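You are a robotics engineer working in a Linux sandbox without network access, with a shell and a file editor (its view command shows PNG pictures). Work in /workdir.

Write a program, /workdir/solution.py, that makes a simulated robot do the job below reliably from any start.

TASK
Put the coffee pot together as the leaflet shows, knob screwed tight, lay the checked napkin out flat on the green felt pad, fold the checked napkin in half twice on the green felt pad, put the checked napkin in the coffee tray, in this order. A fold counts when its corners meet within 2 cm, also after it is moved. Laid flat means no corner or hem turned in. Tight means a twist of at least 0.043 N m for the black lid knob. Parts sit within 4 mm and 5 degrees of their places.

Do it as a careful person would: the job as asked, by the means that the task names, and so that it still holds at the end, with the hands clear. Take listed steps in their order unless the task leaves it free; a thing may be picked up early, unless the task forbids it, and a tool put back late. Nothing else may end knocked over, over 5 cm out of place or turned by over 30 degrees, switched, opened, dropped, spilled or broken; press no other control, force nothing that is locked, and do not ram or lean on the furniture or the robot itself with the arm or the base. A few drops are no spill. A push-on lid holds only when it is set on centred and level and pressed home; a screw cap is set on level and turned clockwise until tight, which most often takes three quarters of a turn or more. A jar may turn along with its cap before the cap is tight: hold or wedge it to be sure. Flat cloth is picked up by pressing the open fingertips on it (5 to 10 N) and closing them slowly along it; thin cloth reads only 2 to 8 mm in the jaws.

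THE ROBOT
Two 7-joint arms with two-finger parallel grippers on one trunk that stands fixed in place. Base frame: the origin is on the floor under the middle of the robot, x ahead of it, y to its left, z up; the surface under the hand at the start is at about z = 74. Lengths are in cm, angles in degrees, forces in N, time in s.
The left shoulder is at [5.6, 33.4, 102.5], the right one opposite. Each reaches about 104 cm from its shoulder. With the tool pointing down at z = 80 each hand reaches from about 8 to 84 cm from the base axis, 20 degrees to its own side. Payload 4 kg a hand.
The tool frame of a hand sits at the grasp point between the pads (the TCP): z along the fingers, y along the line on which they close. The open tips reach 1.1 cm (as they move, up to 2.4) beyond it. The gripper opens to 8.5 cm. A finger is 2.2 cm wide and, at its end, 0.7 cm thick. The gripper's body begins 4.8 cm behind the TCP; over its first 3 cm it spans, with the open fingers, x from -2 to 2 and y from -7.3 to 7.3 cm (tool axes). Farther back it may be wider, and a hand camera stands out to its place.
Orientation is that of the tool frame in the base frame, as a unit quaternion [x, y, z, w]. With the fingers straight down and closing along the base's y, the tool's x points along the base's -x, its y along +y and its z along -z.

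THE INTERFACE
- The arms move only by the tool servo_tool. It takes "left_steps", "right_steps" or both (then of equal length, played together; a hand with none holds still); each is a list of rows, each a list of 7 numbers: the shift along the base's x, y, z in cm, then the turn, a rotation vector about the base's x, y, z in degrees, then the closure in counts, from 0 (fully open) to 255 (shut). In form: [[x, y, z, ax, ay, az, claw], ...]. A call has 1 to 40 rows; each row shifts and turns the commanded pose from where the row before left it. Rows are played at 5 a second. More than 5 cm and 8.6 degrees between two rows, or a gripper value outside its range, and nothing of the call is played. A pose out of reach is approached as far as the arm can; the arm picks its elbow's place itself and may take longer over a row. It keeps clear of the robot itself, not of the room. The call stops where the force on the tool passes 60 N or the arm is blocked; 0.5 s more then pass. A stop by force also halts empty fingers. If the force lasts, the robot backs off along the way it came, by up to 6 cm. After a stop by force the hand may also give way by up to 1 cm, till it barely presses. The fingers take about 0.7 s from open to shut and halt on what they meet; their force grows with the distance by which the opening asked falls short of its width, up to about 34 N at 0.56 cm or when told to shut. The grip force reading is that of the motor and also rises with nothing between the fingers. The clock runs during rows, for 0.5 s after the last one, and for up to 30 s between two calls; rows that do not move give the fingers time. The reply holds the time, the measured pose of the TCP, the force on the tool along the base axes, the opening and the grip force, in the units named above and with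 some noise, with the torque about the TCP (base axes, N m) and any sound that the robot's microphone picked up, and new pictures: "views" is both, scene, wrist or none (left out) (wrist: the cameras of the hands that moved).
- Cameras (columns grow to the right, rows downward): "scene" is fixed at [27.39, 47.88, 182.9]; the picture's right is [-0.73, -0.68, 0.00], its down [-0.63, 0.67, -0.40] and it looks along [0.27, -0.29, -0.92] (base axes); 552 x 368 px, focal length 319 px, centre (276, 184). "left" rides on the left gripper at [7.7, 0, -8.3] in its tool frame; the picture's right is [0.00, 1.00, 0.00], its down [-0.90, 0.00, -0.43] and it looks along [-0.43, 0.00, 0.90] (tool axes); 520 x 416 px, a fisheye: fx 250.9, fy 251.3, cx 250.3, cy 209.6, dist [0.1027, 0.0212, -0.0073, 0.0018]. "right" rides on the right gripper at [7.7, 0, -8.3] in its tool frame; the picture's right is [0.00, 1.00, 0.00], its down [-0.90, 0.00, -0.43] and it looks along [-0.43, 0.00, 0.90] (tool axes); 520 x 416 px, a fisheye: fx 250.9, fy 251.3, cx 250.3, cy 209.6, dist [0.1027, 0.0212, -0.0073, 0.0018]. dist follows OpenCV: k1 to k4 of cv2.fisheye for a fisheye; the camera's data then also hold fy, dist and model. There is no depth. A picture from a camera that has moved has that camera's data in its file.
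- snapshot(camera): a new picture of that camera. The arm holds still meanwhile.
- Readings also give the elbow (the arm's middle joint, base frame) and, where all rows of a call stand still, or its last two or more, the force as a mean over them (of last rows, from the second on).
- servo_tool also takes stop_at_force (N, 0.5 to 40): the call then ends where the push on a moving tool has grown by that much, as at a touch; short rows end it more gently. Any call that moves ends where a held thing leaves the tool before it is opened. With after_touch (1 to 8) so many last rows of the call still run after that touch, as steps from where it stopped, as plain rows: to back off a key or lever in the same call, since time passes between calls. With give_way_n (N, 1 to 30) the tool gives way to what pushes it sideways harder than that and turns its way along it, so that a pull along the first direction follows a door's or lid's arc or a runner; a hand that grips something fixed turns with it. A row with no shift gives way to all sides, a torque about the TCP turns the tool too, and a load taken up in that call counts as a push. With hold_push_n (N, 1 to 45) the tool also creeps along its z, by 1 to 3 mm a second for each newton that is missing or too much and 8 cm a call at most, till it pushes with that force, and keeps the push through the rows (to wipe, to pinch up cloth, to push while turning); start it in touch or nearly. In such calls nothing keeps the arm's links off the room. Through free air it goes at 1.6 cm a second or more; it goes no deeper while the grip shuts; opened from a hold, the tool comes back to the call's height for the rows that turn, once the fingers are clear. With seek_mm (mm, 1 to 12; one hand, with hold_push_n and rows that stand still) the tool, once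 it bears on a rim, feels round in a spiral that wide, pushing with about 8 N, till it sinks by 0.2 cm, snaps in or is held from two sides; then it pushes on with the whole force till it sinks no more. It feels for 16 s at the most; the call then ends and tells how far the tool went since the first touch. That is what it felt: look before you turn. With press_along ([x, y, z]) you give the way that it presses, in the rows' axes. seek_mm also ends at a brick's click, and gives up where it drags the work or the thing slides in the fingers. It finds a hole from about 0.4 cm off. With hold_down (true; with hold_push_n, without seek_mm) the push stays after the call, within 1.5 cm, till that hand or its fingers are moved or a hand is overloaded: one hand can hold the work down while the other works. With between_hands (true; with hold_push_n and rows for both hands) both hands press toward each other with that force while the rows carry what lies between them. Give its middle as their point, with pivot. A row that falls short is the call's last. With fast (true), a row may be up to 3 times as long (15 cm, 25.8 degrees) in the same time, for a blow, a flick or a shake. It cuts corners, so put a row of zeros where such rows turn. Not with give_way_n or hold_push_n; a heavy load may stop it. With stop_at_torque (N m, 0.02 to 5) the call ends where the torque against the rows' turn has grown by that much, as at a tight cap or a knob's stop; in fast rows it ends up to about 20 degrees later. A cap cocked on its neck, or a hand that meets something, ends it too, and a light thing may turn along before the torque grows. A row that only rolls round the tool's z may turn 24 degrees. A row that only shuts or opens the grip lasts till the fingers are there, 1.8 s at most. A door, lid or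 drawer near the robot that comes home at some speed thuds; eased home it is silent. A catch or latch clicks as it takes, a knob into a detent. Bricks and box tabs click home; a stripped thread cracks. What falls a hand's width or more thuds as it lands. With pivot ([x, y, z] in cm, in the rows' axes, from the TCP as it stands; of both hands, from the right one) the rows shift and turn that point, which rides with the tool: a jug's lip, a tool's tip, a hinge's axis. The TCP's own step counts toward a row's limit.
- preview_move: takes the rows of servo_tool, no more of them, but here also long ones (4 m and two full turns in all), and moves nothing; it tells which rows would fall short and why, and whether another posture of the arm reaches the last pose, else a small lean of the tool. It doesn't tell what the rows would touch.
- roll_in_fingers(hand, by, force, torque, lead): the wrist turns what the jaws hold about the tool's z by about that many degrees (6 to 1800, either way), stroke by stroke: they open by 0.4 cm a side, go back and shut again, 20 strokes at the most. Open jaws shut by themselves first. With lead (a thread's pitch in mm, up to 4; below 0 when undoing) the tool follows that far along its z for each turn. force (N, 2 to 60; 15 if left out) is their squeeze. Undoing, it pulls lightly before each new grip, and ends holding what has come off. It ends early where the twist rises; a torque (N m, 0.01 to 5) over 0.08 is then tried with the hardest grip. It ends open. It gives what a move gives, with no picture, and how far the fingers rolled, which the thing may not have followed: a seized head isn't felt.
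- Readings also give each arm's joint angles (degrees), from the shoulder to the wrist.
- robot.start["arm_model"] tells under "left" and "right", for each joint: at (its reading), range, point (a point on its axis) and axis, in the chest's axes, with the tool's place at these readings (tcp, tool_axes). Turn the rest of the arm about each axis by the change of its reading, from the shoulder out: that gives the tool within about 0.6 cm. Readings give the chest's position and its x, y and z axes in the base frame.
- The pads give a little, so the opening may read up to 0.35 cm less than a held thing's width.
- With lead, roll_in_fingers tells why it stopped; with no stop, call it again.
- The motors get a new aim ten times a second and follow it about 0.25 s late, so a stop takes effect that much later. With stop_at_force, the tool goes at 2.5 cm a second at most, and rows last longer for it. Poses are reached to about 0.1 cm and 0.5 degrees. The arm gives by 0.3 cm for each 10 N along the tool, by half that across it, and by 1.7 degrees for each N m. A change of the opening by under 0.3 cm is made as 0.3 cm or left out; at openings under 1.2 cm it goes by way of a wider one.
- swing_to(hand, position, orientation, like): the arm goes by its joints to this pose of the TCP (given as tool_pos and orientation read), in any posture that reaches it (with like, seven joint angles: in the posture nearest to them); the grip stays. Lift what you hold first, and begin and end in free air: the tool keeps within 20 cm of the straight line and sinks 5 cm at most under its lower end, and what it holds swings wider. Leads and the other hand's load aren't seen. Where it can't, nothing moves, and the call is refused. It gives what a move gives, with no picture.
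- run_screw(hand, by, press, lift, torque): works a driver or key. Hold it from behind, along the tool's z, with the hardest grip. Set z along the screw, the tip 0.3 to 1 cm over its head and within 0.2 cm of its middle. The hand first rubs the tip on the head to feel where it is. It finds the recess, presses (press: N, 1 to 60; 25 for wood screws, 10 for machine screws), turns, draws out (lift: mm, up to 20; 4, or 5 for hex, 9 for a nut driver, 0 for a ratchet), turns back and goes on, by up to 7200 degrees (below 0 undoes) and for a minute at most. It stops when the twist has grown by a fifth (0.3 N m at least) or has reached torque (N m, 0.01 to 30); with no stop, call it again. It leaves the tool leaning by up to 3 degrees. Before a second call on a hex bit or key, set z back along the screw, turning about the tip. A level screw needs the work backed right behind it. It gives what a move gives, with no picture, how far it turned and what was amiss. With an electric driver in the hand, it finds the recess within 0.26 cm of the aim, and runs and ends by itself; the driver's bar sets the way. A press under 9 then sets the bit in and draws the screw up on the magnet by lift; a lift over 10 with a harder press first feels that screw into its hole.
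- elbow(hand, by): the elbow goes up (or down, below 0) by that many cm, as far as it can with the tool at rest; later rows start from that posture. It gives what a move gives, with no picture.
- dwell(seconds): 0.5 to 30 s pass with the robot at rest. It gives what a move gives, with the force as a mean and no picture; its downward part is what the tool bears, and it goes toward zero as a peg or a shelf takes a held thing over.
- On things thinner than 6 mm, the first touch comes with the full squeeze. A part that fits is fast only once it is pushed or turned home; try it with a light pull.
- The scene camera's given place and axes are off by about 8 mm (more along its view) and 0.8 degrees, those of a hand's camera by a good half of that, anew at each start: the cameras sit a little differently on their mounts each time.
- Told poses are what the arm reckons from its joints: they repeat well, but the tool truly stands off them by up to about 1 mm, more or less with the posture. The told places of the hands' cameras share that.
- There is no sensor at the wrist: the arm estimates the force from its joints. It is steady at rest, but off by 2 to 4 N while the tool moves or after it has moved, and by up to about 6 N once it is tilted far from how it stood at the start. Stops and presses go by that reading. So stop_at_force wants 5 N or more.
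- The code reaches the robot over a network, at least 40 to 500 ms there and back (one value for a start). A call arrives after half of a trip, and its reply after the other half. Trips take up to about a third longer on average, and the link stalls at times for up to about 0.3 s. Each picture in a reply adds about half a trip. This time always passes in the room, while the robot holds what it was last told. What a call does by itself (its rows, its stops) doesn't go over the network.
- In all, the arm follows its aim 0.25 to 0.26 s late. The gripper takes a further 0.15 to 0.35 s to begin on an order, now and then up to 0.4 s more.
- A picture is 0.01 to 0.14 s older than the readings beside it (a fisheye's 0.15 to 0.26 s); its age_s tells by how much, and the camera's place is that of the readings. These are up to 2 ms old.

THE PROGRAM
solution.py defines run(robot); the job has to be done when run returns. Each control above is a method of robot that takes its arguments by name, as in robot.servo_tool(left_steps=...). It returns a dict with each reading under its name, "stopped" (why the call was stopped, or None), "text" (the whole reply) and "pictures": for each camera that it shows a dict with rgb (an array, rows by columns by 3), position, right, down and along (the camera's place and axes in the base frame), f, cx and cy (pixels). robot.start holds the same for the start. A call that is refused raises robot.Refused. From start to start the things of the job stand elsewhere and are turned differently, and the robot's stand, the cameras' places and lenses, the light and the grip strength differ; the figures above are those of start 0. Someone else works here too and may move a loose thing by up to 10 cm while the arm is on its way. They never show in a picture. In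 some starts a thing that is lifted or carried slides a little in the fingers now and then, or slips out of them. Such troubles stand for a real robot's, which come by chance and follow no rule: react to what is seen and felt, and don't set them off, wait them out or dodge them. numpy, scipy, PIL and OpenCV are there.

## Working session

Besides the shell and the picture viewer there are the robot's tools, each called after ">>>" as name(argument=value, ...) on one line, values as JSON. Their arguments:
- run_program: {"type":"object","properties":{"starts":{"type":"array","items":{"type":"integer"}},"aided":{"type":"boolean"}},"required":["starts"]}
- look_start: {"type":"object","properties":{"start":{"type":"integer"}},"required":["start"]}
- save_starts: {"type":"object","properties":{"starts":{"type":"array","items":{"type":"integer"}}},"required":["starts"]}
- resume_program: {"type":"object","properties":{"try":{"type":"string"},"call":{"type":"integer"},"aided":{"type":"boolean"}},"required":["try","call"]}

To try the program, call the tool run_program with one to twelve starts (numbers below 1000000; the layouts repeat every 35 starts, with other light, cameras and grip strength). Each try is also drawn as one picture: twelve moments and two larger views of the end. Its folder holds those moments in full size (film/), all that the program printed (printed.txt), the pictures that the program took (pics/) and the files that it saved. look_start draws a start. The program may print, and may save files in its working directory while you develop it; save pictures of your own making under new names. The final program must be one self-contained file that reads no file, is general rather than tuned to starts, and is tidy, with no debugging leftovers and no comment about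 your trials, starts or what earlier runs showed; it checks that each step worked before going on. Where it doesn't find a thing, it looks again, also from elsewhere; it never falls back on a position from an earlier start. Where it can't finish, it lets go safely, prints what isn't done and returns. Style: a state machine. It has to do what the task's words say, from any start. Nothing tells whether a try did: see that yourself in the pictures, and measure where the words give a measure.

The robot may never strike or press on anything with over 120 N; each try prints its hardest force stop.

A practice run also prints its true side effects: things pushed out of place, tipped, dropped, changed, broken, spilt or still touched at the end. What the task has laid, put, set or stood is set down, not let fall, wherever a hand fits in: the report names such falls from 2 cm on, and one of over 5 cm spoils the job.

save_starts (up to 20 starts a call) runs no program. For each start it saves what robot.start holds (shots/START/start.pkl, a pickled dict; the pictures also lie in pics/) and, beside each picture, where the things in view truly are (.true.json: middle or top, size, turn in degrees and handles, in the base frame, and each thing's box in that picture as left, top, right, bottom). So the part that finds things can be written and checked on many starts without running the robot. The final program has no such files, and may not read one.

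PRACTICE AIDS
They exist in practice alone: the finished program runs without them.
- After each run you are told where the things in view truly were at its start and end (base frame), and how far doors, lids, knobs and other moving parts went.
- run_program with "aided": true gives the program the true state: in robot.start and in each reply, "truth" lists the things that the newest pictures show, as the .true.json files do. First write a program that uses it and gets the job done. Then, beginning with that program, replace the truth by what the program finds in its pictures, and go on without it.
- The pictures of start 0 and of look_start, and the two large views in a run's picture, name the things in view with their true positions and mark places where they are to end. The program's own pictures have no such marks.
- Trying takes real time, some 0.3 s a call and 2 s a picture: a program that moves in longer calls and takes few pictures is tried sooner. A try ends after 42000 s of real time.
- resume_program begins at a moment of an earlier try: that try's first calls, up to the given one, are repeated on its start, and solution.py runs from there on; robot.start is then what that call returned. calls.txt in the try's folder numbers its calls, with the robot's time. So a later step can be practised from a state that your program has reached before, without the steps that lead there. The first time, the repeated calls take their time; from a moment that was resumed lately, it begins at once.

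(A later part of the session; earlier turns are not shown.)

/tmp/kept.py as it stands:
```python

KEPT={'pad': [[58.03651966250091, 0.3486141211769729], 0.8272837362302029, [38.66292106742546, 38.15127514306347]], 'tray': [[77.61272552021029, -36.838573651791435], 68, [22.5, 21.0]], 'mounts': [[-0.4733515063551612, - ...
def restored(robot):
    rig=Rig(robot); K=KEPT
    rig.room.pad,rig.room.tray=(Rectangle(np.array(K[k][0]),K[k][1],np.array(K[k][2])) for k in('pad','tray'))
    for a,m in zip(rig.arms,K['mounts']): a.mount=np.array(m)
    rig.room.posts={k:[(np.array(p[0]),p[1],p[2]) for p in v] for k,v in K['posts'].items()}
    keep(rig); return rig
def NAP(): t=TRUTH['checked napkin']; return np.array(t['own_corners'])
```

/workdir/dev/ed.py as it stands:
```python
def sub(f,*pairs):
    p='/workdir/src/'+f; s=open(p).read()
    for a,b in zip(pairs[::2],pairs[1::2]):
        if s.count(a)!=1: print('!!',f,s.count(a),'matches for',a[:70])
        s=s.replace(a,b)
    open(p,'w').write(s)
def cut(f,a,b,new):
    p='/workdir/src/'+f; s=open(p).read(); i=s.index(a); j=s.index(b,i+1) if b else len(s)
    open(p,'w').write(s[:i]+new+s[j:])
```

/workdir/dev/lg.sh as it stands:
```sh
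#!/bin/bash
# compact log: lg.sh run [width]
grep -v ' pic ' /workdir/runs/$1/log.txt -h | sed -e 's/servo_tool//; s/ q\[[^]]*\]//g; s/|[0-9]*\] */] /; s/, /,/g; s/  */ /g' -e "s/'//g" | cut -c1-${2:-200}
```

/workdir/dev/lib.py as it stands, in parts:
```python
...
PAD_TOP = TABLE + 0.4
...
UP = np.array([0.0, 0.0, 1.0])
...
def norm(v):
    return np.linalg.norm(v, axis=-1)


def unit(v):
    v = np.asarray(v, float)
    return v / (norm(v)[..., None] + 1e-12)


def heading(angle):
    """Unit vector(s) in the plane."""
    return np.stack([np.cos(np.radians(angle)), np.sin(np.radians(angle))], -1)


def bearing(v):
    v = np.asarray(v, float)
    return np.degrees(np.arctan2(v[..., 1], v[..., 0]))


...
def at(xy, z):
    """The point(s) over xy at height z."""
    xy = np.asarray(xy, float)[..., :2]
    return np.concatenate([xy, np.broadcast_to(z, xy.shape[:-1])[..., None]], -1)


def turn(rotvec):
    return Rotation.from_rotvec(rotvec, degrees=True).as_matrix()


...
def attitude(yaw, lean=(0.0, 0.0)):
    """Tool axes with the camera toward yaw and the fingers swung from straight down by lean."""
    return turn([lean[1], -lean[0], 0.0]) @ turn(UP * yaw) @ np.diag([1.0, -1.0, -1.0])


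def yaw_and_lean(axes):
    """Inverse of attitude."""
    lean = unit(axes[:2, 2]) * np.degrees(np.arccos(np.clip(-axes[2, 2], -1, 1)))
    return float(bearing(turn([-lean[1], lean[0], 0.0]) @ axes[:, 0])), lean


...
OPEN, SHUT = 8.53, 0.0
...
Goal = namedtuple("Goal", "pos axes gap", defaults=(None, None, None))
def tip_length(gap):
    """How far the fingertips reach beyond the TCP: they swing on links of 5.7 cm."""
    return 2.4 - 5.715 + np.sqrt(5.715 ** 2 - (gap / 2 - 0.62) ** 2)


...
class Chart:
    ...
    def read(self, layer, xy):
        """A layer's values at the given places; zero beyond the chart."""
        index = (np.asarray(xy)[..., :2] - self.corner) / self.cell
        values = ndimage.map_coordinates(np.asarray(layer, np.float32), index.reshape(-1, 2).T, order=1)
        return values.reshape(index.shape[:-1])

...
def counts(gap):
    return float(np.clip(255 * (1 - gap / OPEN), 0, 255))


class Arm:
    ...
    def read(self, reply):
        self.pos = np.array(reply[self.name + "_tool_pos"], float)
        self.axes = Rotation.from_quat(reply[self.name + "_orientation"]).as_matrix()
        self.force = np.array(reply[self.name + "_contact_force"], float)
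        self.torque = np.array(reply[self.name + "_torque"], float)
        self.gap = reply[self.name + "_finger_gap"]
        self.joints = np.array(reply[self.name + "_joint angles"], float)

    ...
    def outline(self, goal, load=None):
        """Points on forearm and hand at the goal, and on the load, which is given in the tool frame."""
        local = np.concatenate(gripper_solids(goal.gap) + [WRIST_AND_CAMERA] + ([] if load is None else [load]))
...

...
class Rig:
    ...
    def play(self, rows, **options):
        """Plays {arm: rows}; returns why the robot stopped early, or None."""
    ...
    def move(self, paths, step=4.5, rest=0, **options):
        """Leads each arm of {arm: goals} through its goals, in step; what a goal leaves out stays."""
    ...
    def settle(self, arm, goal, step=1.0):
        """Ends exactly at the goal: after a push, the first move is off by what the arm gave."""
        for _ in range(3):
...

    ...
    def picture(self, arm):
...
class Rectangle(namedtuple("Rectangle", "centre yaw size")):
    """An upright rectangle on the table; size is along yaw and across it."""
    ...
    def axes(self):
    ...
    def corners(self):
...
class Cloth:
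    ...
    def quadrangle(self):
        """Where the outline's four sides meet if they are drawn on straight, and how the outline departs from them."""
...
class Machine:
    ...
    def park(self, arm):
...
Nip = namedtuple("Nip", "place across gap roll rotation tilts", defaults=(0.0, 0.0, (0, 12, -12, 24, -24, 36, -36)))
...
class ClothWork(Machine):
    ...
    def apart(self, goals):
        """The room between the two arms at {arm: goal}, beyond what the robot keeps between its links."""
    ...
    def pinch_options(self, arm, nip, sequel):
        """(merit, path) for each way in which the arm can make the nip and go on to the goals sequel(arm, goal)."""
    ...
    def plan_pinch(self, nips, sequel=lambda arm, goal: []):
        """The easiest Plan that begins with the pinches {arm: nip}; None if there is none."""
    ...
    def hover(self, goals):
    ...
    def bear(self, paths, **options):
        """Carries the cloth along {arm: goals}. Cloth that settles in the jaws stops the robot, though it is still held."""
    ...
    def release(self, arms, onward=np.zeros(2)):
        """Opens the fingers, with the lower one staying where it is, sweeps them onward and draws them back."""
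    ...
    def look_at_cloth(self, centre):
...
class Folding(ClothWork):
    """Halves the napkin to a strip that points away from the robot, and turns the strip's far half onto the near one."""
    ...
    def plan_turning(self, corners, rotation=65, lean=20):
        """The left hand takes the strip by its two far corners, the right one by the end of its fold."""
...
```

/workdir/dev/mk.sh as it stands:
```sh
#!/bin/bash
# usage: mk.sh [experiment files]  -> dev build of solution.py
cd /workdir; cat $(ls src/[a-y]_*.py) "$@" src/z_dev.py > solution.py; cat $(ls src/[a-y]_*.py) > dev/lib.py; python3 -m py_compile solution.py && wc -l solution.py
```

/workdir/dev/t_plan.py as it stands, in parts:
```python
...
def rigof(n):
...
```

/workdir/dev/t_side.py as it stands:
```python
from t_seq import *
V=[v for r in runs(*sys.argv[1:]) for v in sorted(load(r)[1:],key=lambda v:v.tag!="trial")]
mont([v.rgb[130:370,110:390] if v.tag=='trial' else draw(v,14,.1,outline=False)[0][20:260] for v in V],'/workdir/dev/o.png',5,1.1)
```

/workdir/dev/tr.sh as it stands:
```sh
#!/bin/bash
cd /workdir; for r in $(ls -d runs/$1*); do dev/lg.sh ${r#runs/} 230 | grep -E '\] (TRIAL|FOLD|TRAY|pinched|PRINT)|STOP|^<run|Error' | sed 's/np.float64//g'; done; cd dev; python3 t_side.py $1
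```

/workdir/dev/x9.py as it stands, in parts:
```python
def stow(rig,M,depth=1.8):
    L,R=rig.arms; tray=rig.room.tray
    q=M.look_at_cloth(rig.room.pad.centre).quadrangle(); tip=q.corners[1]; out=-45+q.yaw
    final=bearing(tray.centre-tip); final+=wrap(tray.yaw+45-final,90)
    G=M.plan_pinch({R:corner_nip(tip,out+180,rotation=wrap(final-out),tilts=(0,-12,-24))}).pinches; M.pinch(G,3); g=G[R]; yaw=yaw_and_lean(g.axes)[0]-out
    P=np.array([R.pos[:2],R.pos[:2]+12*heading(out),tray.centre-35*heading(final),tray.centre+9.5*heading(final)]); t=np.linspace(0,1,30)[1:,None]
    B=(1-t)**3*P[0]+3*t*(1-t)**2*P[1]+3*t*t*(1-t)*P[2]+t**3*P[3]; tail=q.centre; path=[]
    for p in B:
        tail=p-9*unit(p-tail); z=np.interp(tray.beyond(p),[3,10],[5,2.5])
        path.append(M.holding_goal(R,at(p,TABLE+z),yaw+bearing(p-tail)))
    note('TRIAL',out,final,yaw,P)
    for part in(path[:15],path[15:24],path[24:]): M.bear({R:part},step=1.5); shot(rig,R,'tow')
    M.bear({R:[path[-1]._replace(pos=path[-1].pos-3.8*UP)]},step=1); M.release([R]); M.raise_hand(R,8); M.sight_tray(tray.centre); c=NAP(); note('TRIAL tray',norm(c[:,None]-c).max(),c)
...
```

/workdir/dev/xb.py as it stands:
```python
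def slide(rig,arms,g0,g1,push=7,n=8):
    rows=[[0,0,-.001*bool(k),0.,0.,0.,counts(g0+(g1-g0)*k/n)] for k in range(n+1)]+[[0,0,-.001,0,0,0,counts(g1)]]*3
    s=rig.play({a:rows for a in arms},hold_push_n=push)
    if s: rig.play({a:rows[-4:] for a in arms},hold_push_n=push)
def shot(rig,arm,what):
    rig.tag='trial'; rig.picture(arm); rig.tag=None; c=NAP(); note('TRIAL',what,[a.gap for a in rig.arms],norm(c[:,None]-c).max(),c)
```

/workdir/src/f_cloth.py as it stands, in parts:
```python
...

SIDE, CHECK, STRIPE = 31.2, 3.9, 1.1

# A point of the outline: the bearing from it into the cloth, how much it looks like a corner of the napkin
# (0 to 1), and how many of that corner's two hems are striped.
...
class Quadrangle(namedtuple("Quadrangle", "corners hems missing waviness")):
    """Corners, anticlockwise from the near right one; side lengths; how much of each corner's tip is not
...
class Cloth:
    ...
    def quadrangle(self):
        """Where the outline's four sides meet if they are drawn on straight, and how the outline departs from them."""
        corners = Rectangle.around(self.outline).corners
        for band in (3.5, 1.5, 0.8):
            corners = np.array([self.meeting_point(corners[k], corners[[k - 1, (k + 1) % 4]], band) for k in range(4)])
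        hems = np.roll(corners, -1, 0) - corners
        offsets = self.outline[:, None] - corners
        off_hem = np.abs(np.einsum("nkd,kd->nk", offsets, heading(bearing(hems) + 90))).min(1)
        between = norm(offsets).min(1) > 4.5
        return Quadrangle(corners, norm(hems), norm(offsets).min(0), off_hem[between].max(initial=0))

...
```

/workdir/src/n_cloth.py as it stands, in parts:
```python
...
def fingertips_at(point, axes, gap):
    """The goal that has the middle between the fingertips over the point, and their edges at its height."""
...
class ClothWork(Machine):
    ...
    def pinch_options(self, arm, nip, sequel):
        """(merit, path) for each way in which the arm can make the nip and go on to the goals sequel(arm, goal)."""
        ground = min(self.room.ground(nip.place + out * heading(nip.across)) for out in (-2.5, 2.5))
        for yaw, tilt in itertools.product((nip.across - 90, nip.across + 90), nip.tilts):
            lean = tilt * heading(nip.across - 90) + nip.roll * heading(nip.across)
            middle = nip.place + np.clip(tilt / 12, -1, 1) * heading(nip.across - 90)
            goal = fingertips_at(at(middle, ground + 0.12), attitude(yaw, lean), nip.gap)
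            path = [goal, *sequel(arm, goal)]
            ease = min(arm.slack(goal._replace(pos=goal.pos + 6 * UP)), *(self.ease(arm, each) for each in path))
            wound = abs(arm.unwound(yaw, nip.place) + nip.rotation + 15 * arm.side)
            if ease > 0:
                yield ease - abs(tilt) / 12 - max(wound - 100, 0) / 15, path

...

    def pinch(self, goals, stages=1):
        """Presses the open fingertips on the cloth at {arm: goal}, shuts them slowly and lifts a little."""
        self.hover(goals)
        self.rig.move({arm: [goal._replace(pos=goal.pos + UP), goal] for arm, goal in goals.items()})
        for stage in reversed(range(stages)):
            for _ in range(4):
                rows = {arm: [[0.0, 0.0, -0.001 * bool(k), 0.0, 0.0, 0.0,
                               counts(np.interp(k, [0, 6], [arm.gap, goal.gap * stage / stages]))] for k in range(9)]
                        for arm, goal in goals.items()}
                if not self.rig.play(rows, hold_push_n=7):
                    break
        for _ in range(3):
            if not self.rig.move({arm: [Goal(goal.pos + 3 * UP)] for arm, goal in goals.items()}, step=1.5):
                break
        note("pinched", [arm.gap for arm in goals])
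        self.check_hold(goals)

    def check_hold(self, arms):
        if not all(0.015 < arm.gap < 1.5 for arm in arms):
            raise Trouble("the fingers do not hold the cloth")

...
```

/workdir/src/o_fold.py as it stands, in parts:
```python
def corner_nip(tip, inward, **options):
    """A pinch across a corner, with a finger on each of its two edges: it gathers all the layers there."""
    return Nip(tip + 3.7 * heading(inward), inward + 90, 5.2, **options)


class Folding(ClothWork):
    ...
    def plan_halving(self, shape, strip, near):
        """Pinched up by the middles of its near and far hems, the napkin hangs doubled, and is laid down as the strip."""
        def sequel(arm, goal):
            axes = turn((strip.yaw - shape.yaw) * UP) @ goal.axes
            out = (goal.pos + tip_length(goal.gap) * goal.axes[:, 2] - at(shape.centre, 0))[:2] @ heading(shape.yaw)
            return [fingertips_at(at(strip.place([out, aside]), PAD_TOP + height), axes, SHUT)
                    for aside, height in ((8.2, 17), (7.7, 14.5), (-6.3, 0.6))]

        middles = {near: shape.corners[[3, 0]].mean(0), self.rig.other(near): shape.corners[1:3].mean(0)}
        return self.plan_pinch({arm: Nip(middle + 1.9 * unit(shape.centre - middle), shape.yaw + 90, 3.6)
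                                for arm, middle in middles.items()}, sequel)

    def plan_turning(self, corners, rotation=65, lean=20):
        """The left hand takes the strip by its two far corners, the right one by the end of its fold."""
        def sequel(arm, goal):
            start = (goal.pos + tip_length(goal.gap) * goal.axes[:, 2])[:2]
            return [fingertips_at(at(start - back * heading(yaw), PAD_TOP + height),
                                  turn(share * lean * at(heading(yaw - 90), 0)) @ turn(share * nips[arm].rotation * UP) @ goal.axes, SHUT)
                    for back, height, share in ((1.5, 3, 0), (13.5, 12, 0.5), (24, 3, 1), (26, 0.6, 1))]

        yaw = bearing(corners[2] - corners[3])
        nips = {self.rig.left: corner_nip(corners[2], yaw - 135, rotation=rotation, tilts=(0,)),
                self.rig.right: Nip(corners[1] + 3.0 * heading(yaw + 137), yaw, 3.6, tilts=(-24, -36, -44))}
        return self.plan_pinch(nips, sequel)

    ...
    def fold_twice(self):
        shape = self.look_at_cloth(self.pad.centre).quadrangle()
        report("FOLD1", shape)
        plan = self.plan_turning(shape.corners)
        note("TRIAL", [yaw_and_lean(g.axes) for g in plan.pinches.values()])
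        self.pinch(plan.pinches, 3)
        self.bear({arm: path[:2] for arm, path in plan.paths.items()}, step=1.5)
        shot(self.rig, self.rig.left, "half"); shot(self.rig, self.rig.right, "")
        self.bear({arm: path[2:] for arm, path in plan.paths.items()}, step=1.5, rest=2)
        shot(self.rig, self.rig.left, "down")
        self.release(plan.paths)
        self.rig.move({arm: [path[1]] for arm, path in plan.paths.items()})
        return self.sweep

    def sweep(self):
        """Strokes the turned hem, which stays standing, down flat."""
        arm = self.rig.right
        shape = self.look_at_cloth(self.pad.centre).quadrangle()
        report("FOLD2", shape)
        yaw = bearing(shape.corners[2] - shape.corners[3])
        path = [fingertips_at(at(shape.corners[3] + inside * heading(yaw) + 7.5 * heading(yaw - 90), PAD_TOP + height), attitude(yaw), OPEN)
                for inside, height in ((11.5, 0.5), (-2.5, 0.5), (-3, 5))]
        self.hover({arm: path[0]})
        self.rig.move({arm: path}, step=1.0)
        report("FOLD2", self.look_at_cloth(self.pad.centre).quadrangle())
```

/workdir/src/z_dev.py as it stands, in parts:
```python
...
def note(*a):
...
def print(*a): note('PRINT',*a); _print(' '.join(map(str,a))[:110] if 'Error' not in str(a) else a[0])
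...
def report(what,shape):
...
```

>>> resume_program(try="042_start3", call=133, aided=true)

```text
start 3: the program ran to its end; ended at 406 s after 2 calls; force stops 0; side effects: none; picture: runs/044_start3/film.png
truly, at the start (base frame, cm): blue enamel pot middle [65.5, 25.6, 80.0], turned 5.0 degrees; filter chamber middle [74.2, 49.6, 78.0], turned -169.0 degrees; coffee tamper middle [51.0, 38.2, 76.7], turned -113.0 degrees; water sieve middle [55.7, 50.9, 74.9], turned -74.0 degrees; enamel lid middle [47.4, 23.9, 75.5], turned 102.0 degrees; black lid knob middle [43.2, 39.4, 75.1], turned 148.0 degrees; checked napkin middle [47.8, -29.4, 75.9], its own corners [[45.2, -19.9, 74.1], [38.5, -26.3, 74.2], [52.6, -30.5, 77.5], [50.9, -24.6, 74.7]], 19% lying open; green felt pad top [58.0, 0.3, 74.4], turned -90.0 degrees; coffee tray top [77.7, -37.0, 74.5], turned -113.0 degrees; coffee tray middle [77.7, -37.0, 75.5], turned -113.0 degrees
truly, at the end (base frame, cm): blue enamel pot middle [65.5, 25.6, 80.0], turned 5.0 degrees; filter chamber middle [74.2, 49.6, 78.0], turned -169.0 degrees; coffee tamper middle [51.0, 38.2, 76.7], turned -113.0 degrees; water sieve middle [55.7, 50.9, 74.9], turned -74.0 degrees; enamel lid middle [47.4, 23.9, 75.5], turned 102.0 degrees; black lid knob middle [43.2, 39.4, 75.1], turned 148.0 degrees; checked napkin middle [56.6, 3.0, 74.6], its own corners [[41.8, 12.3, 74.8], [72.8, 7.6, 74.5], [73.3, 8.4, 74.6], [43.2, 12.5, 74.5]], 51% lying open; green felt pad top [58.0, 0.3, 74.4], turned -90.0 degrees; coffee tray top [77.7, -37.0, 74.5], turned -113.0 degrees
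Traceback (most recent call last):
  File "solution.py", line 1699, in run
    try: _run(_Spy(robot))
         ~~~~^^^^^^^^^^^^^
  File "solution.py", line 1645, in run
    M.fold_twice(); M.sweep(); stow(rig,M)
    ~~~~~~~~~~~~^^
  File "solution.py", line 1586, in fold_twice
    note("TRIAL", [yaw_and_lean(g.axes) for g in plan.pinches.values()])
                                                 ^^^^^^^^^^^^
AttributeError: 'NoneType' object has no attribute 'pinches'
```

```bash
cd /workdir; dev/tr.sh 044
```

```text
[405] FOLD1 gaps [0.95 1.45] hems [31.88 16.4 32.13 16.08] miss [0.15 0.12 0.59 0.9 ] 0.37 [[41.8 12.3 74.8] [72.8 7.6 74.5] [73.3 8.4 74.6] [43.2 12.5 74.5]]
AttributeError: NoneType object has no attribute pinches
[405] PRINT Traceback (most recent call last):
AttributeError: NoneType object has no attribute pinchesTraceback (most recent call last):
  File "/workdir/dev/t_side.py", line 3, in <module>
    mont([v.rgb[130:370,110:390] if v.tag=='trial' else draw(v,14,.1,outline=False)[0][20:260] for v in V],'/workdir/dev/o.png',5,1.1)
    ~~~~^^^^^^^^^^^^^^^^^^^^^^^^^^^^^^^^^^^^^^^^^^^^^^^^^^^^^^^^^^^^^^^^^^^^^^^^^^^^^^^^^^^^^^^^^^^^^^^^^^^^^^^^^^^^^^^^^^^^^^^^^^^^^^
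  File "/workdir/dev/mont.py", line 7, in mont
    w=max(i.width for i in ims);h=max(i.height for i in ims)
ValueError: max() iterable argument is empty
```

```bash
cd /workdir/dev && cat > t_p3.py <<'E'
from t_plan import *
rig=rigof(3); M=Folding(rig); L,R=rig.arms
def pp(nips,sequel):
    O=[list(M.pinch_options(a,n,sequel)) for a,n in nips.items()]; print([len(o) for o in O])
    for (m1,p1),(m2,p2) in itertools.product(*O):
        print(np.r_[yaw_and_lean(p1[0].axes)].round(),np.r_[yaw_and_lean(p2[0].axes)].round(),round(m1,1),round(m2,1),np.array([M.apart({L:a,R:b}) for a,b in zip(p1,p2)]),np.array([norm(L.outline(a)[:,None]-R.outline(b)).min() for a,b in zip(p1,p2)]))
M.plan_pinch=pp
M.plan_turning(Rectangle(np.array([56.6,3]),-7.8,np.array([32,16.2])).corners)
E
python3 t_p3.py
```

```text
[0, 5]
```

```bash
cd /workdir/dev && cat > /tmp/e.py <<'E'
import sys; sys.path.insert(0,'/workdir/dev')
from ed import *
sub('n_cloth.py','''            middle = nip.place + np.clip(tilt / 12, -1, 1) * heading(nip.across - 90)
            goal = fingertips_at(at(middle, ground''','''            goal = fingertips_at(at(nip.place, ground''','pos=goal.pos + 6 * UP)), *(','pos=goal.pos + 3 * UP)), *(')
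sub('o_fold.py','middle + 1.9 *','middle + 2.2 *','tip + 3.7 *','tip + 3.3 *','corners[1] + 3.0 * heading(yaw + 137)','corners[1] + 3.3 * heading(yaw + 127)','tilts=(0,)','tilts=(0, -6)')
sub('f_cloth.py','''        return Quadrangle(corners, norm(hems), norm(offsets)''','''        corners += np.sqrt(2) * HALO * unit(corners.mean(0) - corners)
        return Quadrangle(corners, norm(hems) - 2 * HALO, norm(offsets)''','''SIDE, CHECK, STRIPE = 31.2, 3.9, 1.1
''','''SIDE, CHECK, STRIPE = 31.2, 3.9, 1.1
HALO = 0.25  # by which the light cloth outshines the dark felt around it
''')
E
python3 /tmp/e.py; ./res.sh 027_start3 dev/xb.py dev/x9.py; python3 t_p3.py
```

```text
1707 solution.py
[1, 5]
[-143.    5.    4.] [-98.   3.  24.] 1.3 -2.3 [ 1.27  1.36 -0.49 -0.12 -0.12] [3.48 3.66 0.63 1.33 1.33]
[-143.    5.    4.] [-98.   5.  36.] 1.3 -2.9 [2.79 2.88 1.22 1.35 1.35] [4.43 5.18 2.75 2.98 2.98]
[-143.    5.    4.] [82.  3. 24.] 1.3 -1.4 [-1.15 -0.99 -1.99 -1.84 -1.84] [0.69 0.81 0.31 0.46 0.46]
[-143.    5.    4.] [82.  5. 36.] 1.3 -1.0 [-0.7  -0.72 -1.56 -1.09 -1.09] [1.47 1.49 0.63 0.5  0.5 ]
[-143.    5.    4.] [82.  6. 44.] 1.3 -1.7 [ 0.51  0.52 -1.51 -1.45 -1.45] [2.27 2.47 0.79 0.85 0.85]
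```

>>> resume_program(try="042_start3", call=133, aided=true)

```text
start 3: the program ran to its end; ended at 516 s after 43 calls; force stops 0; side effects: none; picture: runs/045_start3/film.png
truly, at the start (base frame, cm): blue enamel pot middle [65.5, 25.6, 80.0], turned 5.0 degrees; filter chamber middle [74.2, 49.6, 78.0], turned -169.0 degrees; coffee tamper middle [51.0, 38.2, 76.7], turned -113.0 degrees; water sieve middle [55.7, 50.9, 74.9], turned -74.0 degrees; enamel lid middle [47.4, 23.9, 75.5], turned 102.0 degrees; black lid knob middle [43.2, 39.4, 75.1], turned 148.0 degrees; checked napkin middle [47.8, -29.4, 75.9], its own corners [[45.2, -19.9, 74.1], [38.5, -26.3, 74.2], [52.6, -30.5, 77.5], [50.9, -24.6, 74.7]], 19% lying open; green felt pad top [58.0, 0.3, 74.4], turned -90.0 degrees; coffee tray top [77.7, -37.0, 74.5], turned -113.0 degrees; coffee tray middle [77.7, -37.0, 75.5], turned -113.0 degrees
truly, at the end (base frame, cm): blue enamel pot middle [65.5, 25.6, 80.0], turned 5.0 degrees; filter chamber middle [74.2, 49.6, 78.0], turned -169.0 degrees; coffee tamper middle [51.0, 38.2, 76.7], turned -113.0 degrees; water sieve middle [55.7, 50.9, 74.9], turned -74.0 degrees; enamel lid middle [47.4, 23.9, 75.5], turned 102.0 degrees; black lid knob middle [43.2, 39.4, 75.1], turned 148.0 degrees; checked napkin middle [78.2, -40.0, 75.2], its own corners [[78.2, -32.5, 74.6], [71.4, -31.1, 74.7], [69.9, -29.9, 76.3], [78.1, -32.2, 74.6]], 29% lying open; green felt pad top [58.0, 0.3, 74.4], turned -90.0 degrees; coffee tray top [77.7, -37.0, 74.5], turned -113.0 degrees; coffee tray middle [77.7, -37.0, 75.5], turned -113.0 degrees
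```

```bash
cd /workdir; dev/tr.sh 045 2>&1 | cut -c1-200
```

```text
[405] FOLD1 gaps [0.95 1.45] hems [31.38 15.9 31.63 15.58] miss [0.15 0.12 0.59 0.9 ] 0.37 [[41.8 12.3 74.8] [72.8 7.6 74.5] [73.3 8.4 74.6] [43.2 12.5 74.5]]
[405] TRIAL [(-142.6612674097572,array([4.77038186,3.63915606])),(-97.66126740975716,array([ 4.79938461,35.67864778]))]
[429] #8 {hold_push_n: 7} |l [70.56,6.47,77.05] F[1.8,-0.2,0.6] T-0.16 g0.36 |r [69.29,-4.72,77.17] F[-0.3,-0.6,1.5] T-0.12 g0.36 STOP stopped in row 6 (left hand): the held thing left the tool; the c
[434] pinched [0.2,0.32]
[438] TRIAL half [0.2,0.32] 22.69 [[44.4 12.9 74.9] [62.2 -0.7 78.5] [59. 10.3 87.7] [45.8 13.3 74.5]]
[438] TRIAL [0.2,0.32] 22.73 [[44.4 12.9 74.9] [62.1 -0.9 78.5] [59. 10.2 87.7] [45.8 13.3 74.5]]
[442] TRIAL down [0.2,0.32] 16.25 [[44.3 13. 74.8] [51.6 -0.7 79.6] [45.4 12.5 75.7] [45.6 13.4 74.5]]
[456] FOLD2 gaps 16.44 hems [12.79 15.8 13.53 15.35] miss [0.04 0.78 0.69 0.92] 0.80 [[44.3 13.5 74.8] [52.5 -0.1 78.9] [43.9 13.3 74.8] [45.6 13.9 74.5]]
[468] FOLD2 gaps 15.83 hems [ 8.29 16.36 9.16 16.19] miss [0.59 0.73 0.34 1.02] 0.50 [[37.9 15. 74.8] [39.7 2.7 76.6] [35.2 14.7 67.3] [39.3 15.5 74.5]]
[488] pinched [0.27]
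[488] TRIAL -55.58 -67.00 180.00 [[ 42.82 -0.41] [ 49.6 -10.31] [ 63.94 -4.62] [ 81.32 -45.58]]
[494] TRIAL tow [8.48,0.27] 16.55 [[ 48.5 -1. 74.5] [ 54.4 -12.2 77.4] [ 39.2 -6. 75.3] [ 49.3 -0.5 74.5]]
[499] TRIAL tow [8.48,0.27] 15.34 [[ 66.2 -15.9 74.5] [ 68.3 -27.4 78.8] [ 56.4 -18.3 75.5] [ 67.1 -15.7 74.5]]
[503] TRIAL tow [8.48,0.27] 8.87 [[ 78.2 -32.5 74.6] [ 71.5 -31.3 74.8] [ 69.9 -30.1 76.3] [ 78.3 -32.4 74.6]]
[515] TRIAL tray 8.86 [[ 78.2 -32.5 74.6] [ 71.4 -31.1 74.7] [ 69.9 -29.9 76.3] [ 78.1 -32.2 74.6]]
```

View /workdir/dev/o.png

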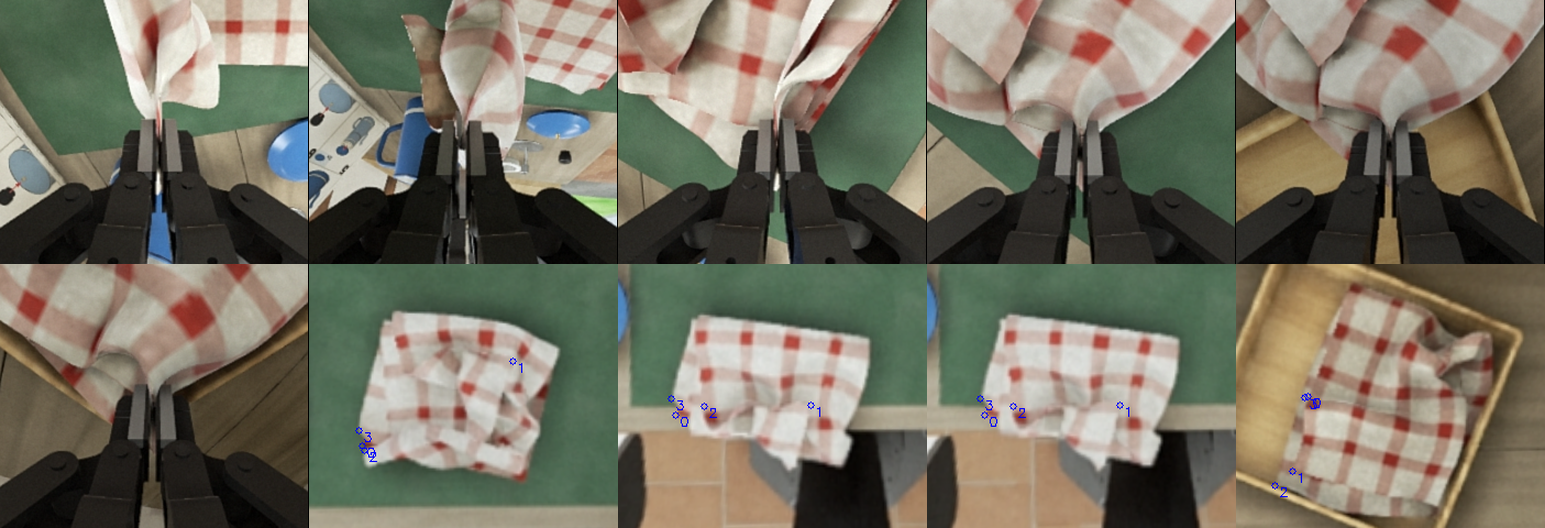

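```bash
cd /workdir && dev/lg.sh 045_start3 170 | grep -E '#([5-9]|10) '; dev/lg.sh 043_start3 130 | grep -E '#(2[4-9]|3[012]) '
```

```text
[418] #5 |l [70.41,6.78,76.73] F[-0.4,0.5,-0.5] T0.06 g5.12 |r [69.06,-5.44,77.02] F[0.7,-1.4,2.2] T0.06 g3.64 
[423] #6 {hold_push_n: 7} |l [70.58,6.7,76.91] F[0.0,0.2,7.2] T-0.06 g3.52 |r [69.16,-5.01,77.11] F[-0.4,-0.3,7.8] T0.04 g2.36 
[426] #7 {hold_push_n: 7} |l [70.59,6.58,77.04] F[1.2,-0.4,7.4] T-0.2 g1.72 |r [69.34,-4.85,77.13] F[0.6,1.5,8.6] T-0.08 g1.24 
[429] #8 {hold_push_n: 7} |l [70.56,6.47,77.05] F[1.8,-0.2,0.6] T-0.16 g0.36 |r [69.29,-4.72,77.17] F[-0.3,-0.6,1.5] T-0.12 g0.36 STOP stopped in row 6 (left hand): the h
[433] #9 {hold_push_n: 7} |l [70.77,6.51,77.03] F[0.7,1.3,6.2] T-0.21 g0.27 |r [69.4,-4.55,77.08] F[-1.3,-2.6,8.0] T0.05 g0.36 
[434] #10 |l [70.22,6.34,79.1] F[0.7,-3.6,-1.4] T-0.34 g0.2 |r [68.84,-4.99,79.49] F[1.7,4.5,-2.2] T0.12 g0.32 
[456] #24 |l [45.06,10.79,76.59] F[0.1,0.7,4.4] T-0.02 g5.24 
[460] #26 {hold_push_n: 7} |l [45.11,10.7,76.86] F[0.0,-0.3,7.3] T-0.07 g3.4 
[463] #28 {hold_push_n: 7} |l [45.09,10.69,76.96] F[-1.1,0.8,7.6] T-0.22 g1.68 
[467] #30 {hold_push_n: 7} |l [45.11,10.71,76.96] F[-0.1,1.4,7.6] T-0.1 g0.27 
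[471] #32 |l [48.1,6.88,85.7] F[0.3,1.5,-1.8] T-0.09 g0.27 
```

```bash
cd /workdir && cat > dev/x7.py <<'E'
def run(robot):
    rig=restored(robot); M=Folding(rig); L,R=rig.arms
    q=M.look_at_cloth(rig.room.pad.centre).quadrangle(); plan=M.plan_turning(q.corners); G=plan.pinches
    def pr(w):
        rig.tag='trial'; rig.picture(L); rig.tag=None; c=NAP()[[1,2]]-at(q.corners[2],PAD_TOP); note('TRIAL',w,L.gap,R.gap,c@turn(UP*(q.yaw-135)),L.force,R.force)
    M.hover(G)
    for arm,g in G.items():
        rig.move({arm:[g._replace(pos=g.pos+UP),g._replace(pos=g.pos-.1*UP)]}); pr('set')
        for a,b in itertools.pairwise(np.linspace(g.gap,0,4 if arm is L else 2)): slide(rig,[arm],a,b,7,5); pr('')
    rig.move({a:[Goal(g.pos+3*UP)] for a,g in G.items()},step=1.5); pr('lift')
    M.bear({arm: path[:2] for arm, path in plan.paths.items()}, step=1.5); pr('half')
E
dev/res.sh 027_start3 dev/xb.py dev/x7.py
```

```text
1702 solution.py
```

>>> resume_program(try="042_start3", call=133, aided=true)

```text
start 3: the program ran to its end; ended at 451 s after 20 calls; force stops 0; side effects: checked napkin is still touched; picture: runs/046_start3/film.png
truly, at the start (base frame, cm): blue enamel pot middle [65.5, 25.6, 80.0], turned 5.0 degrees; filter chamber middle [74.2, 49.6, 78.0], turned -169.0 degrees; coffee tamper middle [51.0, 38.2, 76.7], turned -113.0 degrees; water sieve middle [55.7, 50.9, 74.9], turned -74.0 degrees; enamel lid middle [47.4, 23.9, 75.5], turned 102.0 degrees; black lid knob middle [43.2, 39.4, 75.1], turned 148.0 degrees; checked napkin middle [47.8, -29.4, 75.9], its own corners [[45.2, -19.9, 74.1], [38.5, -26.3, 74.2], [52.6, -30.5, 77.5], [50.9, -24.6, 74.7]], 19% lying open; green felt pad top [58.0, 0.3, 74.4], turned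 -90.0 degrees; coffee tray top [77.7, -37.0, 74.5], turned -113.0 degrees; coffee tray middle [77.7, -37.0, 75.5], turned -113.0 degrees
truly, at the end (base frame, cm): blue enamel pot middle [65.5, 25.6, 80.0], turned 5.0 degrees; filter chamber middle [74.2, 49.6, 78.0], turned -169.0 degrees; coffee tamper middle [51.0, 38.2, 76.7], turned -113.0 degrees; water sieve middle [55.7, 50.9, 74.9], turned -74.0 degrees; enamel lid middle [47.4, 23.9, 75.5], turned 102.0 degrees; black lid knob middle [43.2, 39.4, 75.1], turned 148.0 degrees; checked napkin middle [53.9, 3.1, 78.9], its own corners [[44.0, 11.3, 74.8], [58.9, 9.7, 85.2], [59.1, 10.1, 87.7], [45.1, 11.5, 74.6]], 26% lying open; leaflet middle [90.1, 15.5, 87.3], turned -85.0 degrees; coffee tray middle [77.7, -37.0, 75.5], turned -113.0 degrees
```

```bash
cd /workdir && dev/tr.sh 046 2>&1 | cut -c1-200
```

```text
[418] TRIAL set 5.12 3.55 [[0.9 0.8 0.1 ] [0.16 0.49 0.1 ]] [0. 0.2 0. ] [ 0.5 -0.6 0.8]
[421] TRIAL 3.43 3.55 [[ 0.96 0.38 0.1 ] [ 0.32 -0.14 0.9 ]] [-0.5 0.6 7.9] [ 0.4 -0.6 0.8]
[425] TRIAL 1.68 3.55 [[0.68 0.34 0.1 ] [0.08 0.55 1.9 ]] [-0.7 -0.2 7.7] [ 0.4 -0.6 0.8]
[433] TRIAL 0.53 3.55 [[0.7 0.2 0.1 ] [0.66 1.48 1.5 ]] [-1.3 0.2 7.7] [ 0.2 -0.6 0.7]
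[435] TRIAL set 0.53 3.55 [[0.7 0.2 0.1 ] [0.66 1.48 1.5 ]] [-0.5 0.2 6.4] [-0.5 0.6 3.4]
[444] TRIAL 0.53 0.48 [[0.7 0.2 0.1 ] [0.66 1.48 1.5 ]] [-0.4 -0.2 5.9] [-0.6 1.1 8.5]
[446] TRIAL lift 0.24 0.20 [[1.74 0.92 0.6 ] [1.04 1.32 3.3 ]] [ 1. -1. -2.] [ 0.7 1.2 -1.1]
[450] TRIAL half 0.24 0.20 [[10.95 -9.29 10.8 ] [10.55 -9.49 13.3 ]] [1.7 1.4 0.3] [0.8 1.6 0.2]
```

View /workdir/dev/o.png

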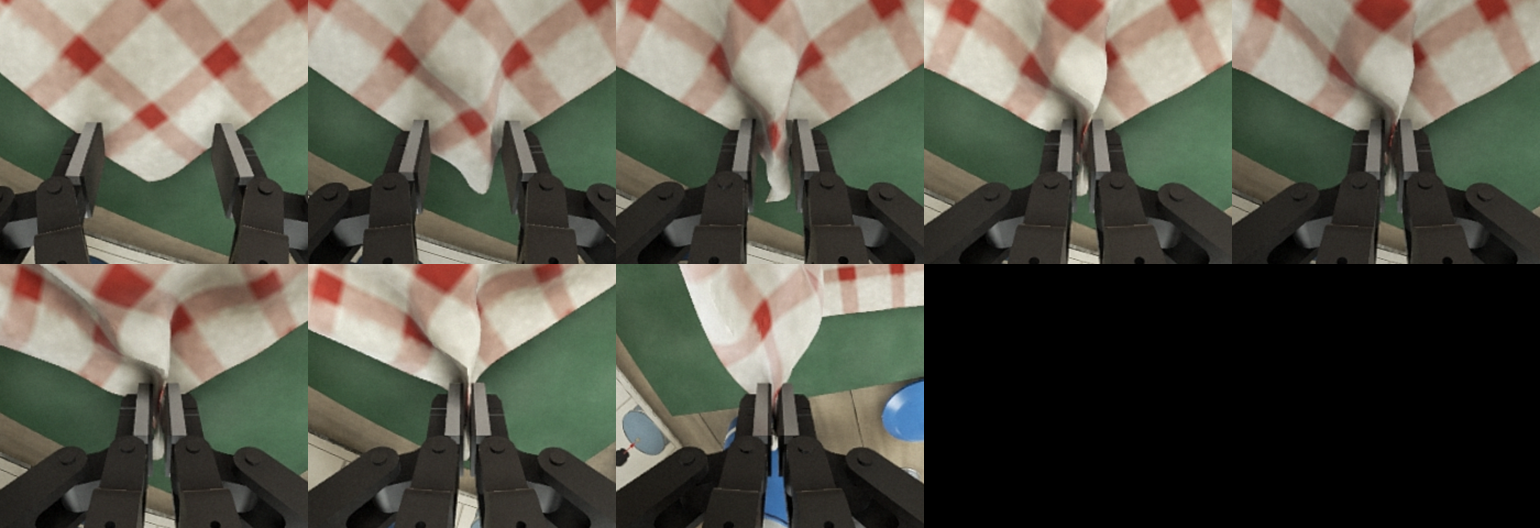

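```bash
cd /workdir/dev && cat > /tmp/e.py <<'E'
import sys; sys.path.insert(0,'/workdir/dev')
from ed import *
cut('n_cloth.py','    def pinch(self','    def check_hold','''    def gather(self, goals, stages):
        """Presses the open fingertips on the cloth at {arm: goal}, and shuts them slowly."""
        self.rig.move({arm: [goal._replace(pos=goal.pos + UP), goal] for arm, goal in goals.items()})
        for stage in reversed(range(stages)):
            for _ in range(4):
                rows = {arm: [[0.0, 0.0, -0.001 * bool(k), 0.0, 0.0, 0.0,
                               counts(np.interp(k, [0, 6], [arm.gap, goal.gap * stage / stages]))] for k in range(9)]
                        for arm, goal in goals.items()}
                if not self.rig.play(rows, hold_push_n=7):
                    break

    def pinch(self, goals, layered=False):
        """Takes hold of the cloth at {arm: goal} and lifts it a little; several layers slowly, and hand by hand."""
        self.hover(goals)
        for together in [{arm: goal} for arm, goal in goals.items()] if layered else [goals]:
            self.gather(together, 3 if layered else 1)
        for _ in range(3):
            if not self.rig.move({arm: [Goal(goal.pos + 3 * UP)] for arm, goal in goals.items()}, step=1.5):
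                break
        note("pinched", [arm.gap for arm in goals])
        self.check_hold(goals)

''')
sub('n_cloth.py','ground + 0.12','ground + 0.05')
sub('o_fold.py','tip + 3.3 * heading(inward), inward + 90, 5.2','tip + 4.4 * heading(inward), inward + 90, 5.6','plan.pinches, 3)','plan.pinches, layered=True)',
'corners[1] + 3.3 * heading(yaw + 127), yaw, 3.6','corners[1] + 3.6 * heading(yaw + 135), yaw, 4.0',
'((1.5, 3, 0), (13.5, 12, 0.5), (24, 3, 1), (26, 0.6, 1))','((1.5, 3, 0), (11, 9, 0.5), (19, 3, 1), (21, 0.6, 1))',
'((11.5, 0.5), (-2.5, 0.5), (-3, 5))','((13, 1.6), (-1, 1.3), (-3, 5))')
E
python3 /tmp/e.py; sed -i 's/M.pinch(G,3)/M.pinch(G,True)/; s/corner_nip(tip,out+180,rot/Nip(tip-2.6*heading(out),out+270,4,rot/' x9.py; ./res.sh 027_start3 dev/xb.py dev/x9.py; python3 t_p3.py
```

```text
1712 solution.py
[1, 3]
[-143.    5.    4.] [-98.   5.  36.] 1.5 -2.9 [2.35 2.47 0.81 0.88 0.88] [3.91 4.77 2.27 2.41 2.41]
[-143.    5.    4.] [82.  5. 36.] 1.5 -2.5 [-0.4  -0.4  -1.5  -1.33 -1.33] [0.86 0.88 0.26 0.32 0.32]
[-143.    5.    4.] [82.  6. 44.] 1.5 -2.3 [ 0.13  0.14 -2.04 -2.12 -2.12] [2.04 2.34 0.26 0.18 0.18]
```

>>> resume_program(try="042_start3", call=133, aided=true)

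```text
start 3: the program ran to its end; ended at 449 s after 13 calls; force stops 0; side effects: checked napkin is still touched; picture: runs/047_start3/film.png
truly, at the start (base frame, cm): blue enamel pot middle [65.5, 25.6, 80.0], turned 5.0 degrees; filter chamber middle [74.2, 49.6, 78.0], turned -169.0 degrees; coffee tamper middle [51.0, 38.2, 76.7], turned -113.0 degrees; water sieve middle [55.7, 50.9, 74.9], turned -74.0 degrees; enamel lid middle [47.4, 23.9, 75.5], turned 102.0 degrees; black lid knob middle [43.2, 39.4, 75.1], turned 148.0 degrees; checked napkin middle [47.8, -29.4, 75.9], its own corners [[45.2, -19.9, 74.1], [38.5, -26.3, 74.2], [52.6, -30.5, 77.5], [50.9, -24.6, 74.7]], 19% lying open; green felt pad top [58.0, 0.3, 74.4], turned -90.0 degrees; coffee tray top [77.7, -37.0, 74.5], turned -113.0 degrees; coffee tray middle [77.7, -37.0, 75.5], turned -113.0 degrees
truly, at the end (base frame, cm): blue enamel pot middle [65.5, 25.6, 80.0], turned 5.0 degrees; filter chamber middle [74.2, 49.6, 78.0], turned -169.0 degrees; coffee tamper middle [51.0, 38.2, 76.7], turned -113.0 degrees; water sieve middle [55.7, 50.9, 74.9], turned -74.0 degrees; enamel lid middle [47.4, 23.9, 75.5], turned 102.0 degrees; black lid knob middle [43.2, 39.4, 75.1], turned 148.0 degrees; checked napkin middle [58.7, 2.7, 74.9], its own corners [[44.5, 11.5, 74.8], [73.0, 8.3, 74.5], [72.4, 9.0, 78.2], [45.8, 11.7, 74.5]], 45% lying open; green felt pad top [58.0, 0.3, 74.4], turned -90.0 degrees; coffee tray top [77.7, -37.0, 74.5], turned -113.0 degrees; leaflet middle [90.1, 15.5, 87.3], turned -85.0 degrees; coffee tray middle [77.7, -37.0, 75.5], turned -113.0 degrees
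recent call last):
  File "solution.py", line 1705, in run
    try: _run(_Spy(robot))
         ~~~~^^^^^^^^^^^
```

```bash
cd /workdir && dev/tr.sh 047 2>&1 | grep -v 'thing left'| cut -c1-200
```

```text
[405] FOLD1 gaps [0.95 1.45] hems [31.36 15.87 31.64 15.58] miss [0.16 0.1 0.58 0.9 ] 0.36 [[41.8 12.3 74.8] [72.8 7.6 74.5] [73.3 8.4 74.6] [43.2 12.5 74.5]]
[405] TRIAL [(-142.68501188971356,array([4.77188959,3.63717881])),(-97.68501188971358,array([ 4.81417012,35.67665576]))]
[448] pinched [0.2,0.0]
<run_path>.Trouble: the fingers do not hold the cloth
[448] PRINT recent call last):
<run_path>.Trouble: the fingers do not hold the cloth
Traceback (most recent call last):
  File "/workdir/dev/t_side.py", line 3, in <module>
    mont([v.rgb[130:370,110:390] if v.tag=='trial' else draw(v,14,.1,outline=False)[0][20:260] for v in V],'/workdir/dev/o.png',5,1.1)
    ~~~~^^^^^^^^^^^^^^^^^^^^^^^^^^^^^^^^^^^^^^^^^^^^^^^^^^^^^^^^^^^^^^^^^^^^^^^^^^^^^^^^^^^^^^^^^^^^^^^^^^^^^^^^^^^^^^^^^^^^^^^^^^^^^^
  File "/workdir/dev/mont.py", line 7, in mont
    w=max(i.width for i in ims);h=max(i.height for i in ims)
ValueError: max() iterable argument is empty
```

```bash
cd /workdir && cat > dev/x7.py <<'E'
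def run(robot):
    rig=restored(robot); M=Folding(rig); L,R=rig.arms
    q=M.look_at_cloth(rig.room.pad.centre).quadrangle(); M.park(R); mid=q.corners[2:].mean(0); yaw=q.yaw
    def lens(): rig.tag='x'; rig.picture(L); c=NAP(); return np.array([norm(c[0]-c[1]),norm(c[2]-c[3])])
    for x,inside,tilt,push,n in((0,2.5,0,7,15),(-6,2.5,6,7,15),(6,2.5,0,7,5),(-3,2.5,0,14,15),(3,2.5,0,3,15),(-9,2.5,2,7,15),(9,2.5,6,14,15),(1.5,2.5,0,25,15),(-4.5,2.5,20,7,15),(4.5,2.5,0,7,30)):
        g=fingertips_at(at(mid+x*heading(yaw)+inside*heading(yaw-90),PAD_TOP+.05),attitude(yaw-90,tilt*heading(yaw+90)),5.5); M.hover({L:g})
        rig.move({L:[g._replace(pos=g.pos+UP),g]}); a=lens(); slide(rig,[L],5.5,2,push,n); b=lens(); ga=L.gap; f=L.force; z=L.pos[2]-tip_length(L.gap)
        slide(rig,[L],2,5.8,push,n); c=lens(); rig.settle(L,Goal(g.pos+3*UP),2)
        note('TRIAL',tilt,push,n,'gap',ga,'gathered bottom/top',a-b,'restored',c-b,f,z)
E
dev/res.sh 027_start3 dev/xb.py dev/x7.py
```

```text
1705 solution.py
```

>>> resume_program(try="042_start3", call=133, aided=true)

```text
start 3: the program ran to its end; ended at 653 s after 93 calls; force stops 0; side effects: none; picture: runs/048_start3/film.png
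truly, at the start (base frame, cm): blue enamel pot middle [65.5, 25.6, 80.0], turned 5.0 degrees; filter chamber middle [74.2, 49.6, 78.0], turned -169.0 degrees; coffee tamper middle [51.0, 38.2, 76.7], turned -113.0 degrees; water sieve middle [55.7, 50.9, 74.9], turned -74.0 degrees; enamel lid middle [47.4, 23.9, 75.5], turned 102.0 degrees; black lid knob middle [43.2, 39.4, 75.1], turned 148.0 degrees; checked napkin middle [47.8, -29.4, 75.9], its own corners [[45.2, -19.9, 74.1], [38.5, -26.3, 74.2], [52.6, -30.5, 77.5], [50.9, -24.6, 74.7]], 19% lying open; green felt pad top [58.0, 0.3, 74.4], turned -90.0 degrees; coffee tray top [77.7, -37.0, 74.5], turned -113.0 degrees; coffee tray middle [77.7, -37.0, 75.5], turned -113.0 degrees
truly, at the end (base frame, cm): blue enamel pot middle [65.5, 25.6, 80.0], turned 5.0 degrees; filter chamber middle [74.2, 49.6, 78.0], turned -169.0 degrees; coffee tamper middle [51.0, 38.2, 76.7], turned -113.0 degrees; water sieve middle [55.7, 50.9, 74.9], turned -74.0 degrees; enamel lid middle [47.4, 23.9, 75.5], turned 102.0 degrees; black lid knob middle [43.2, 39.4, 75.1], turned 148.0 degrees; checked napkin middle [57.4, 4.9, 74.7], its own corners [[44.6, 14.0, 74.5], [71.8, 11.5, 74.5], [71.2, 12.6, 74.6], [45.3, 14.2, 74.5]], 47% lying open; green felt pad top [58.0, 0.3, 74.4], turned -90.0 degrees; coffee tray top [77.7, -37.0, 74.5], turned -113.0 degrees; leaflet middle [90.1, 15.5, 87.3], turned -85.0 degrees; coffee tray middle [77.7, -37.0, 75.5], turned -113.0 degrees
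```

```bash
cd /workdir && dev/lg.sh 048_start3 | grep TRIAL; dev/lg.sh 048_start3 | grep -c STOP
```

```text
[430] TRIAL 0 7 15 gap 2.04 gathered bottom/top [3.8 3.87] restored [3.21 3.24] [-1.4 2.4 6.7] 74.56
[447] TRIAL 6 7 15 gap 2.01 gathered bottom/top [3.65 3.77] restored [2.15 2.18] [-0.5 0.1 6.3] 74.64
[462] TRIAL 0 7 5 gap 1.89 gathered bottom/top [2.66 2.45] restored [2.34 2.32] [-0.3 1. 7.6] 74.55
[499] TRIAL 0 14 15 gap 2.07 gathered bottom/top [3.28 3.21] restored [-0.64 -0.51] [-2.1 0.3 14.7] 74.56
[516] TRIAL 0 3 15 gap 1.96 gathered bottom/top [1.15 1.85] restored [1.96 2.04] [0.1 0.1 2.9] 74.58
[535] TRIAL 2 7 15 gap 2.04 gathered bottom/top [1.71 1.2 ] restored [1.71 1.51] [-1.4 1.2 6.5] 74.58
[559] TRIAL 6 14 15 gap 2.01 gathered bottom/top [ 0.04 -0.58] restored [0.17 0.06] [-0.2 0.8 14.1] 74.62
[611] TRIAL 0 25 15 gap 2.19 gathered bottom/top [2.2 2.74] restored [-1.47 -1.3 ] [-4.5 3. 25.9] 74.53
[629] TRIAL 20 7 15 gap 2.01 gathered bottom/top [1.7 1.7] restored [1.51 1.4 ] [-2.1 2.8 7.8] 74.77
[653] TRIAL 0 7 30 gap 2.07 gathered bottom/top [1.55 1.82] restored [2.26 2.23] [-0.3 1.1 6.7] 74.55
1
```

```bash
cd /workdir && python3 - <<'E'
s=open('dev/x9.py').read(); s=s[:s.index('def run')]
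open('dev/x9.py','w').write(s)
open('dev/x7.py','w').write('''GAP=5.3
def run(robot):
    rig=restored(robot); M=Folding(rig); L,R=rig.arms
    q=M.look_at_cloth(rig.room.pad.centre).quadrangle(); yaw=bearing(q.corners[2]-q.corners[3]); u=heading(yaw-90)
    N={L:Nip(q.corners[2:].mean(0)+2.8*u,yaw,GAP),R:Nip(q.corners[:2].mean(0)-2.8*u,yaw,GAP)}
    def sequel(a,g): return [fingertips_at(at(N[a].place+x*heading(yaw),PAD_TOP+z),g.axes,SHUT) for x,z in((0,12),(-8,16),(-7.5,13.5),(5.5,.6))]
    plan=M.plan_pinch(N,sequel); G=plan.pinches; note('TRIAL',[yaw_and_lean(g.axes) for g in G.values()])
    def pr(w,pic=True):
        rig.tag='trial' if pic else 'x'; rig.picture(L); rig.tag=None; c=NAP()-at(L.pos+tip_length(L.gap)*L.axes[:,2],PAD_TOP); note('TRIAL',w,L.gap,R.gap,(c@turn(UP*yaw))[[0,3,1,2]].round(1))
    M.hover(G); rig.move({a:[g._replace(pos=g.pos+UP),g] for a,g in G.items()}); pr('set')
    for a,b in itertools.pairwise([GAP,3.3,1.6,0]): slide(rig,[L,R],a,b,7,6); b<3 and pr('')
    rig.move({a:[Goal(g.pos+3*UP)] for a,g in G.items()},step=1.5); pr('lift')
    M.bear({a:p[:2] for a,p in plan.paths.items()},step=1.5,rest=4); pr('hang')
    M.bear({a:p[2:] for a,p in plan.paths.items()},step=1.5); M.release(G,3*heading(yaw))
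    report('FOLD2',M.look_at_cloth(rig.room.pad.centre).quadrangle()); c=NAP()
    if norm(c[:,None]-c).max()<4: stow(rig,M)
''')
E
sed -i 's/for v in sorted(load(r)\[1:\],key=lambda v:v.tag!="trial")\]/for v in sorted(load(r)[1:],key=lambda v:v.tag!="trial") if v.tag!="x"]/' dev/t_side.py
dev/res.sh 027_start3 dev/xb.py dev/x9.py dev/x7.py
```

```text
1725 solution.py
```

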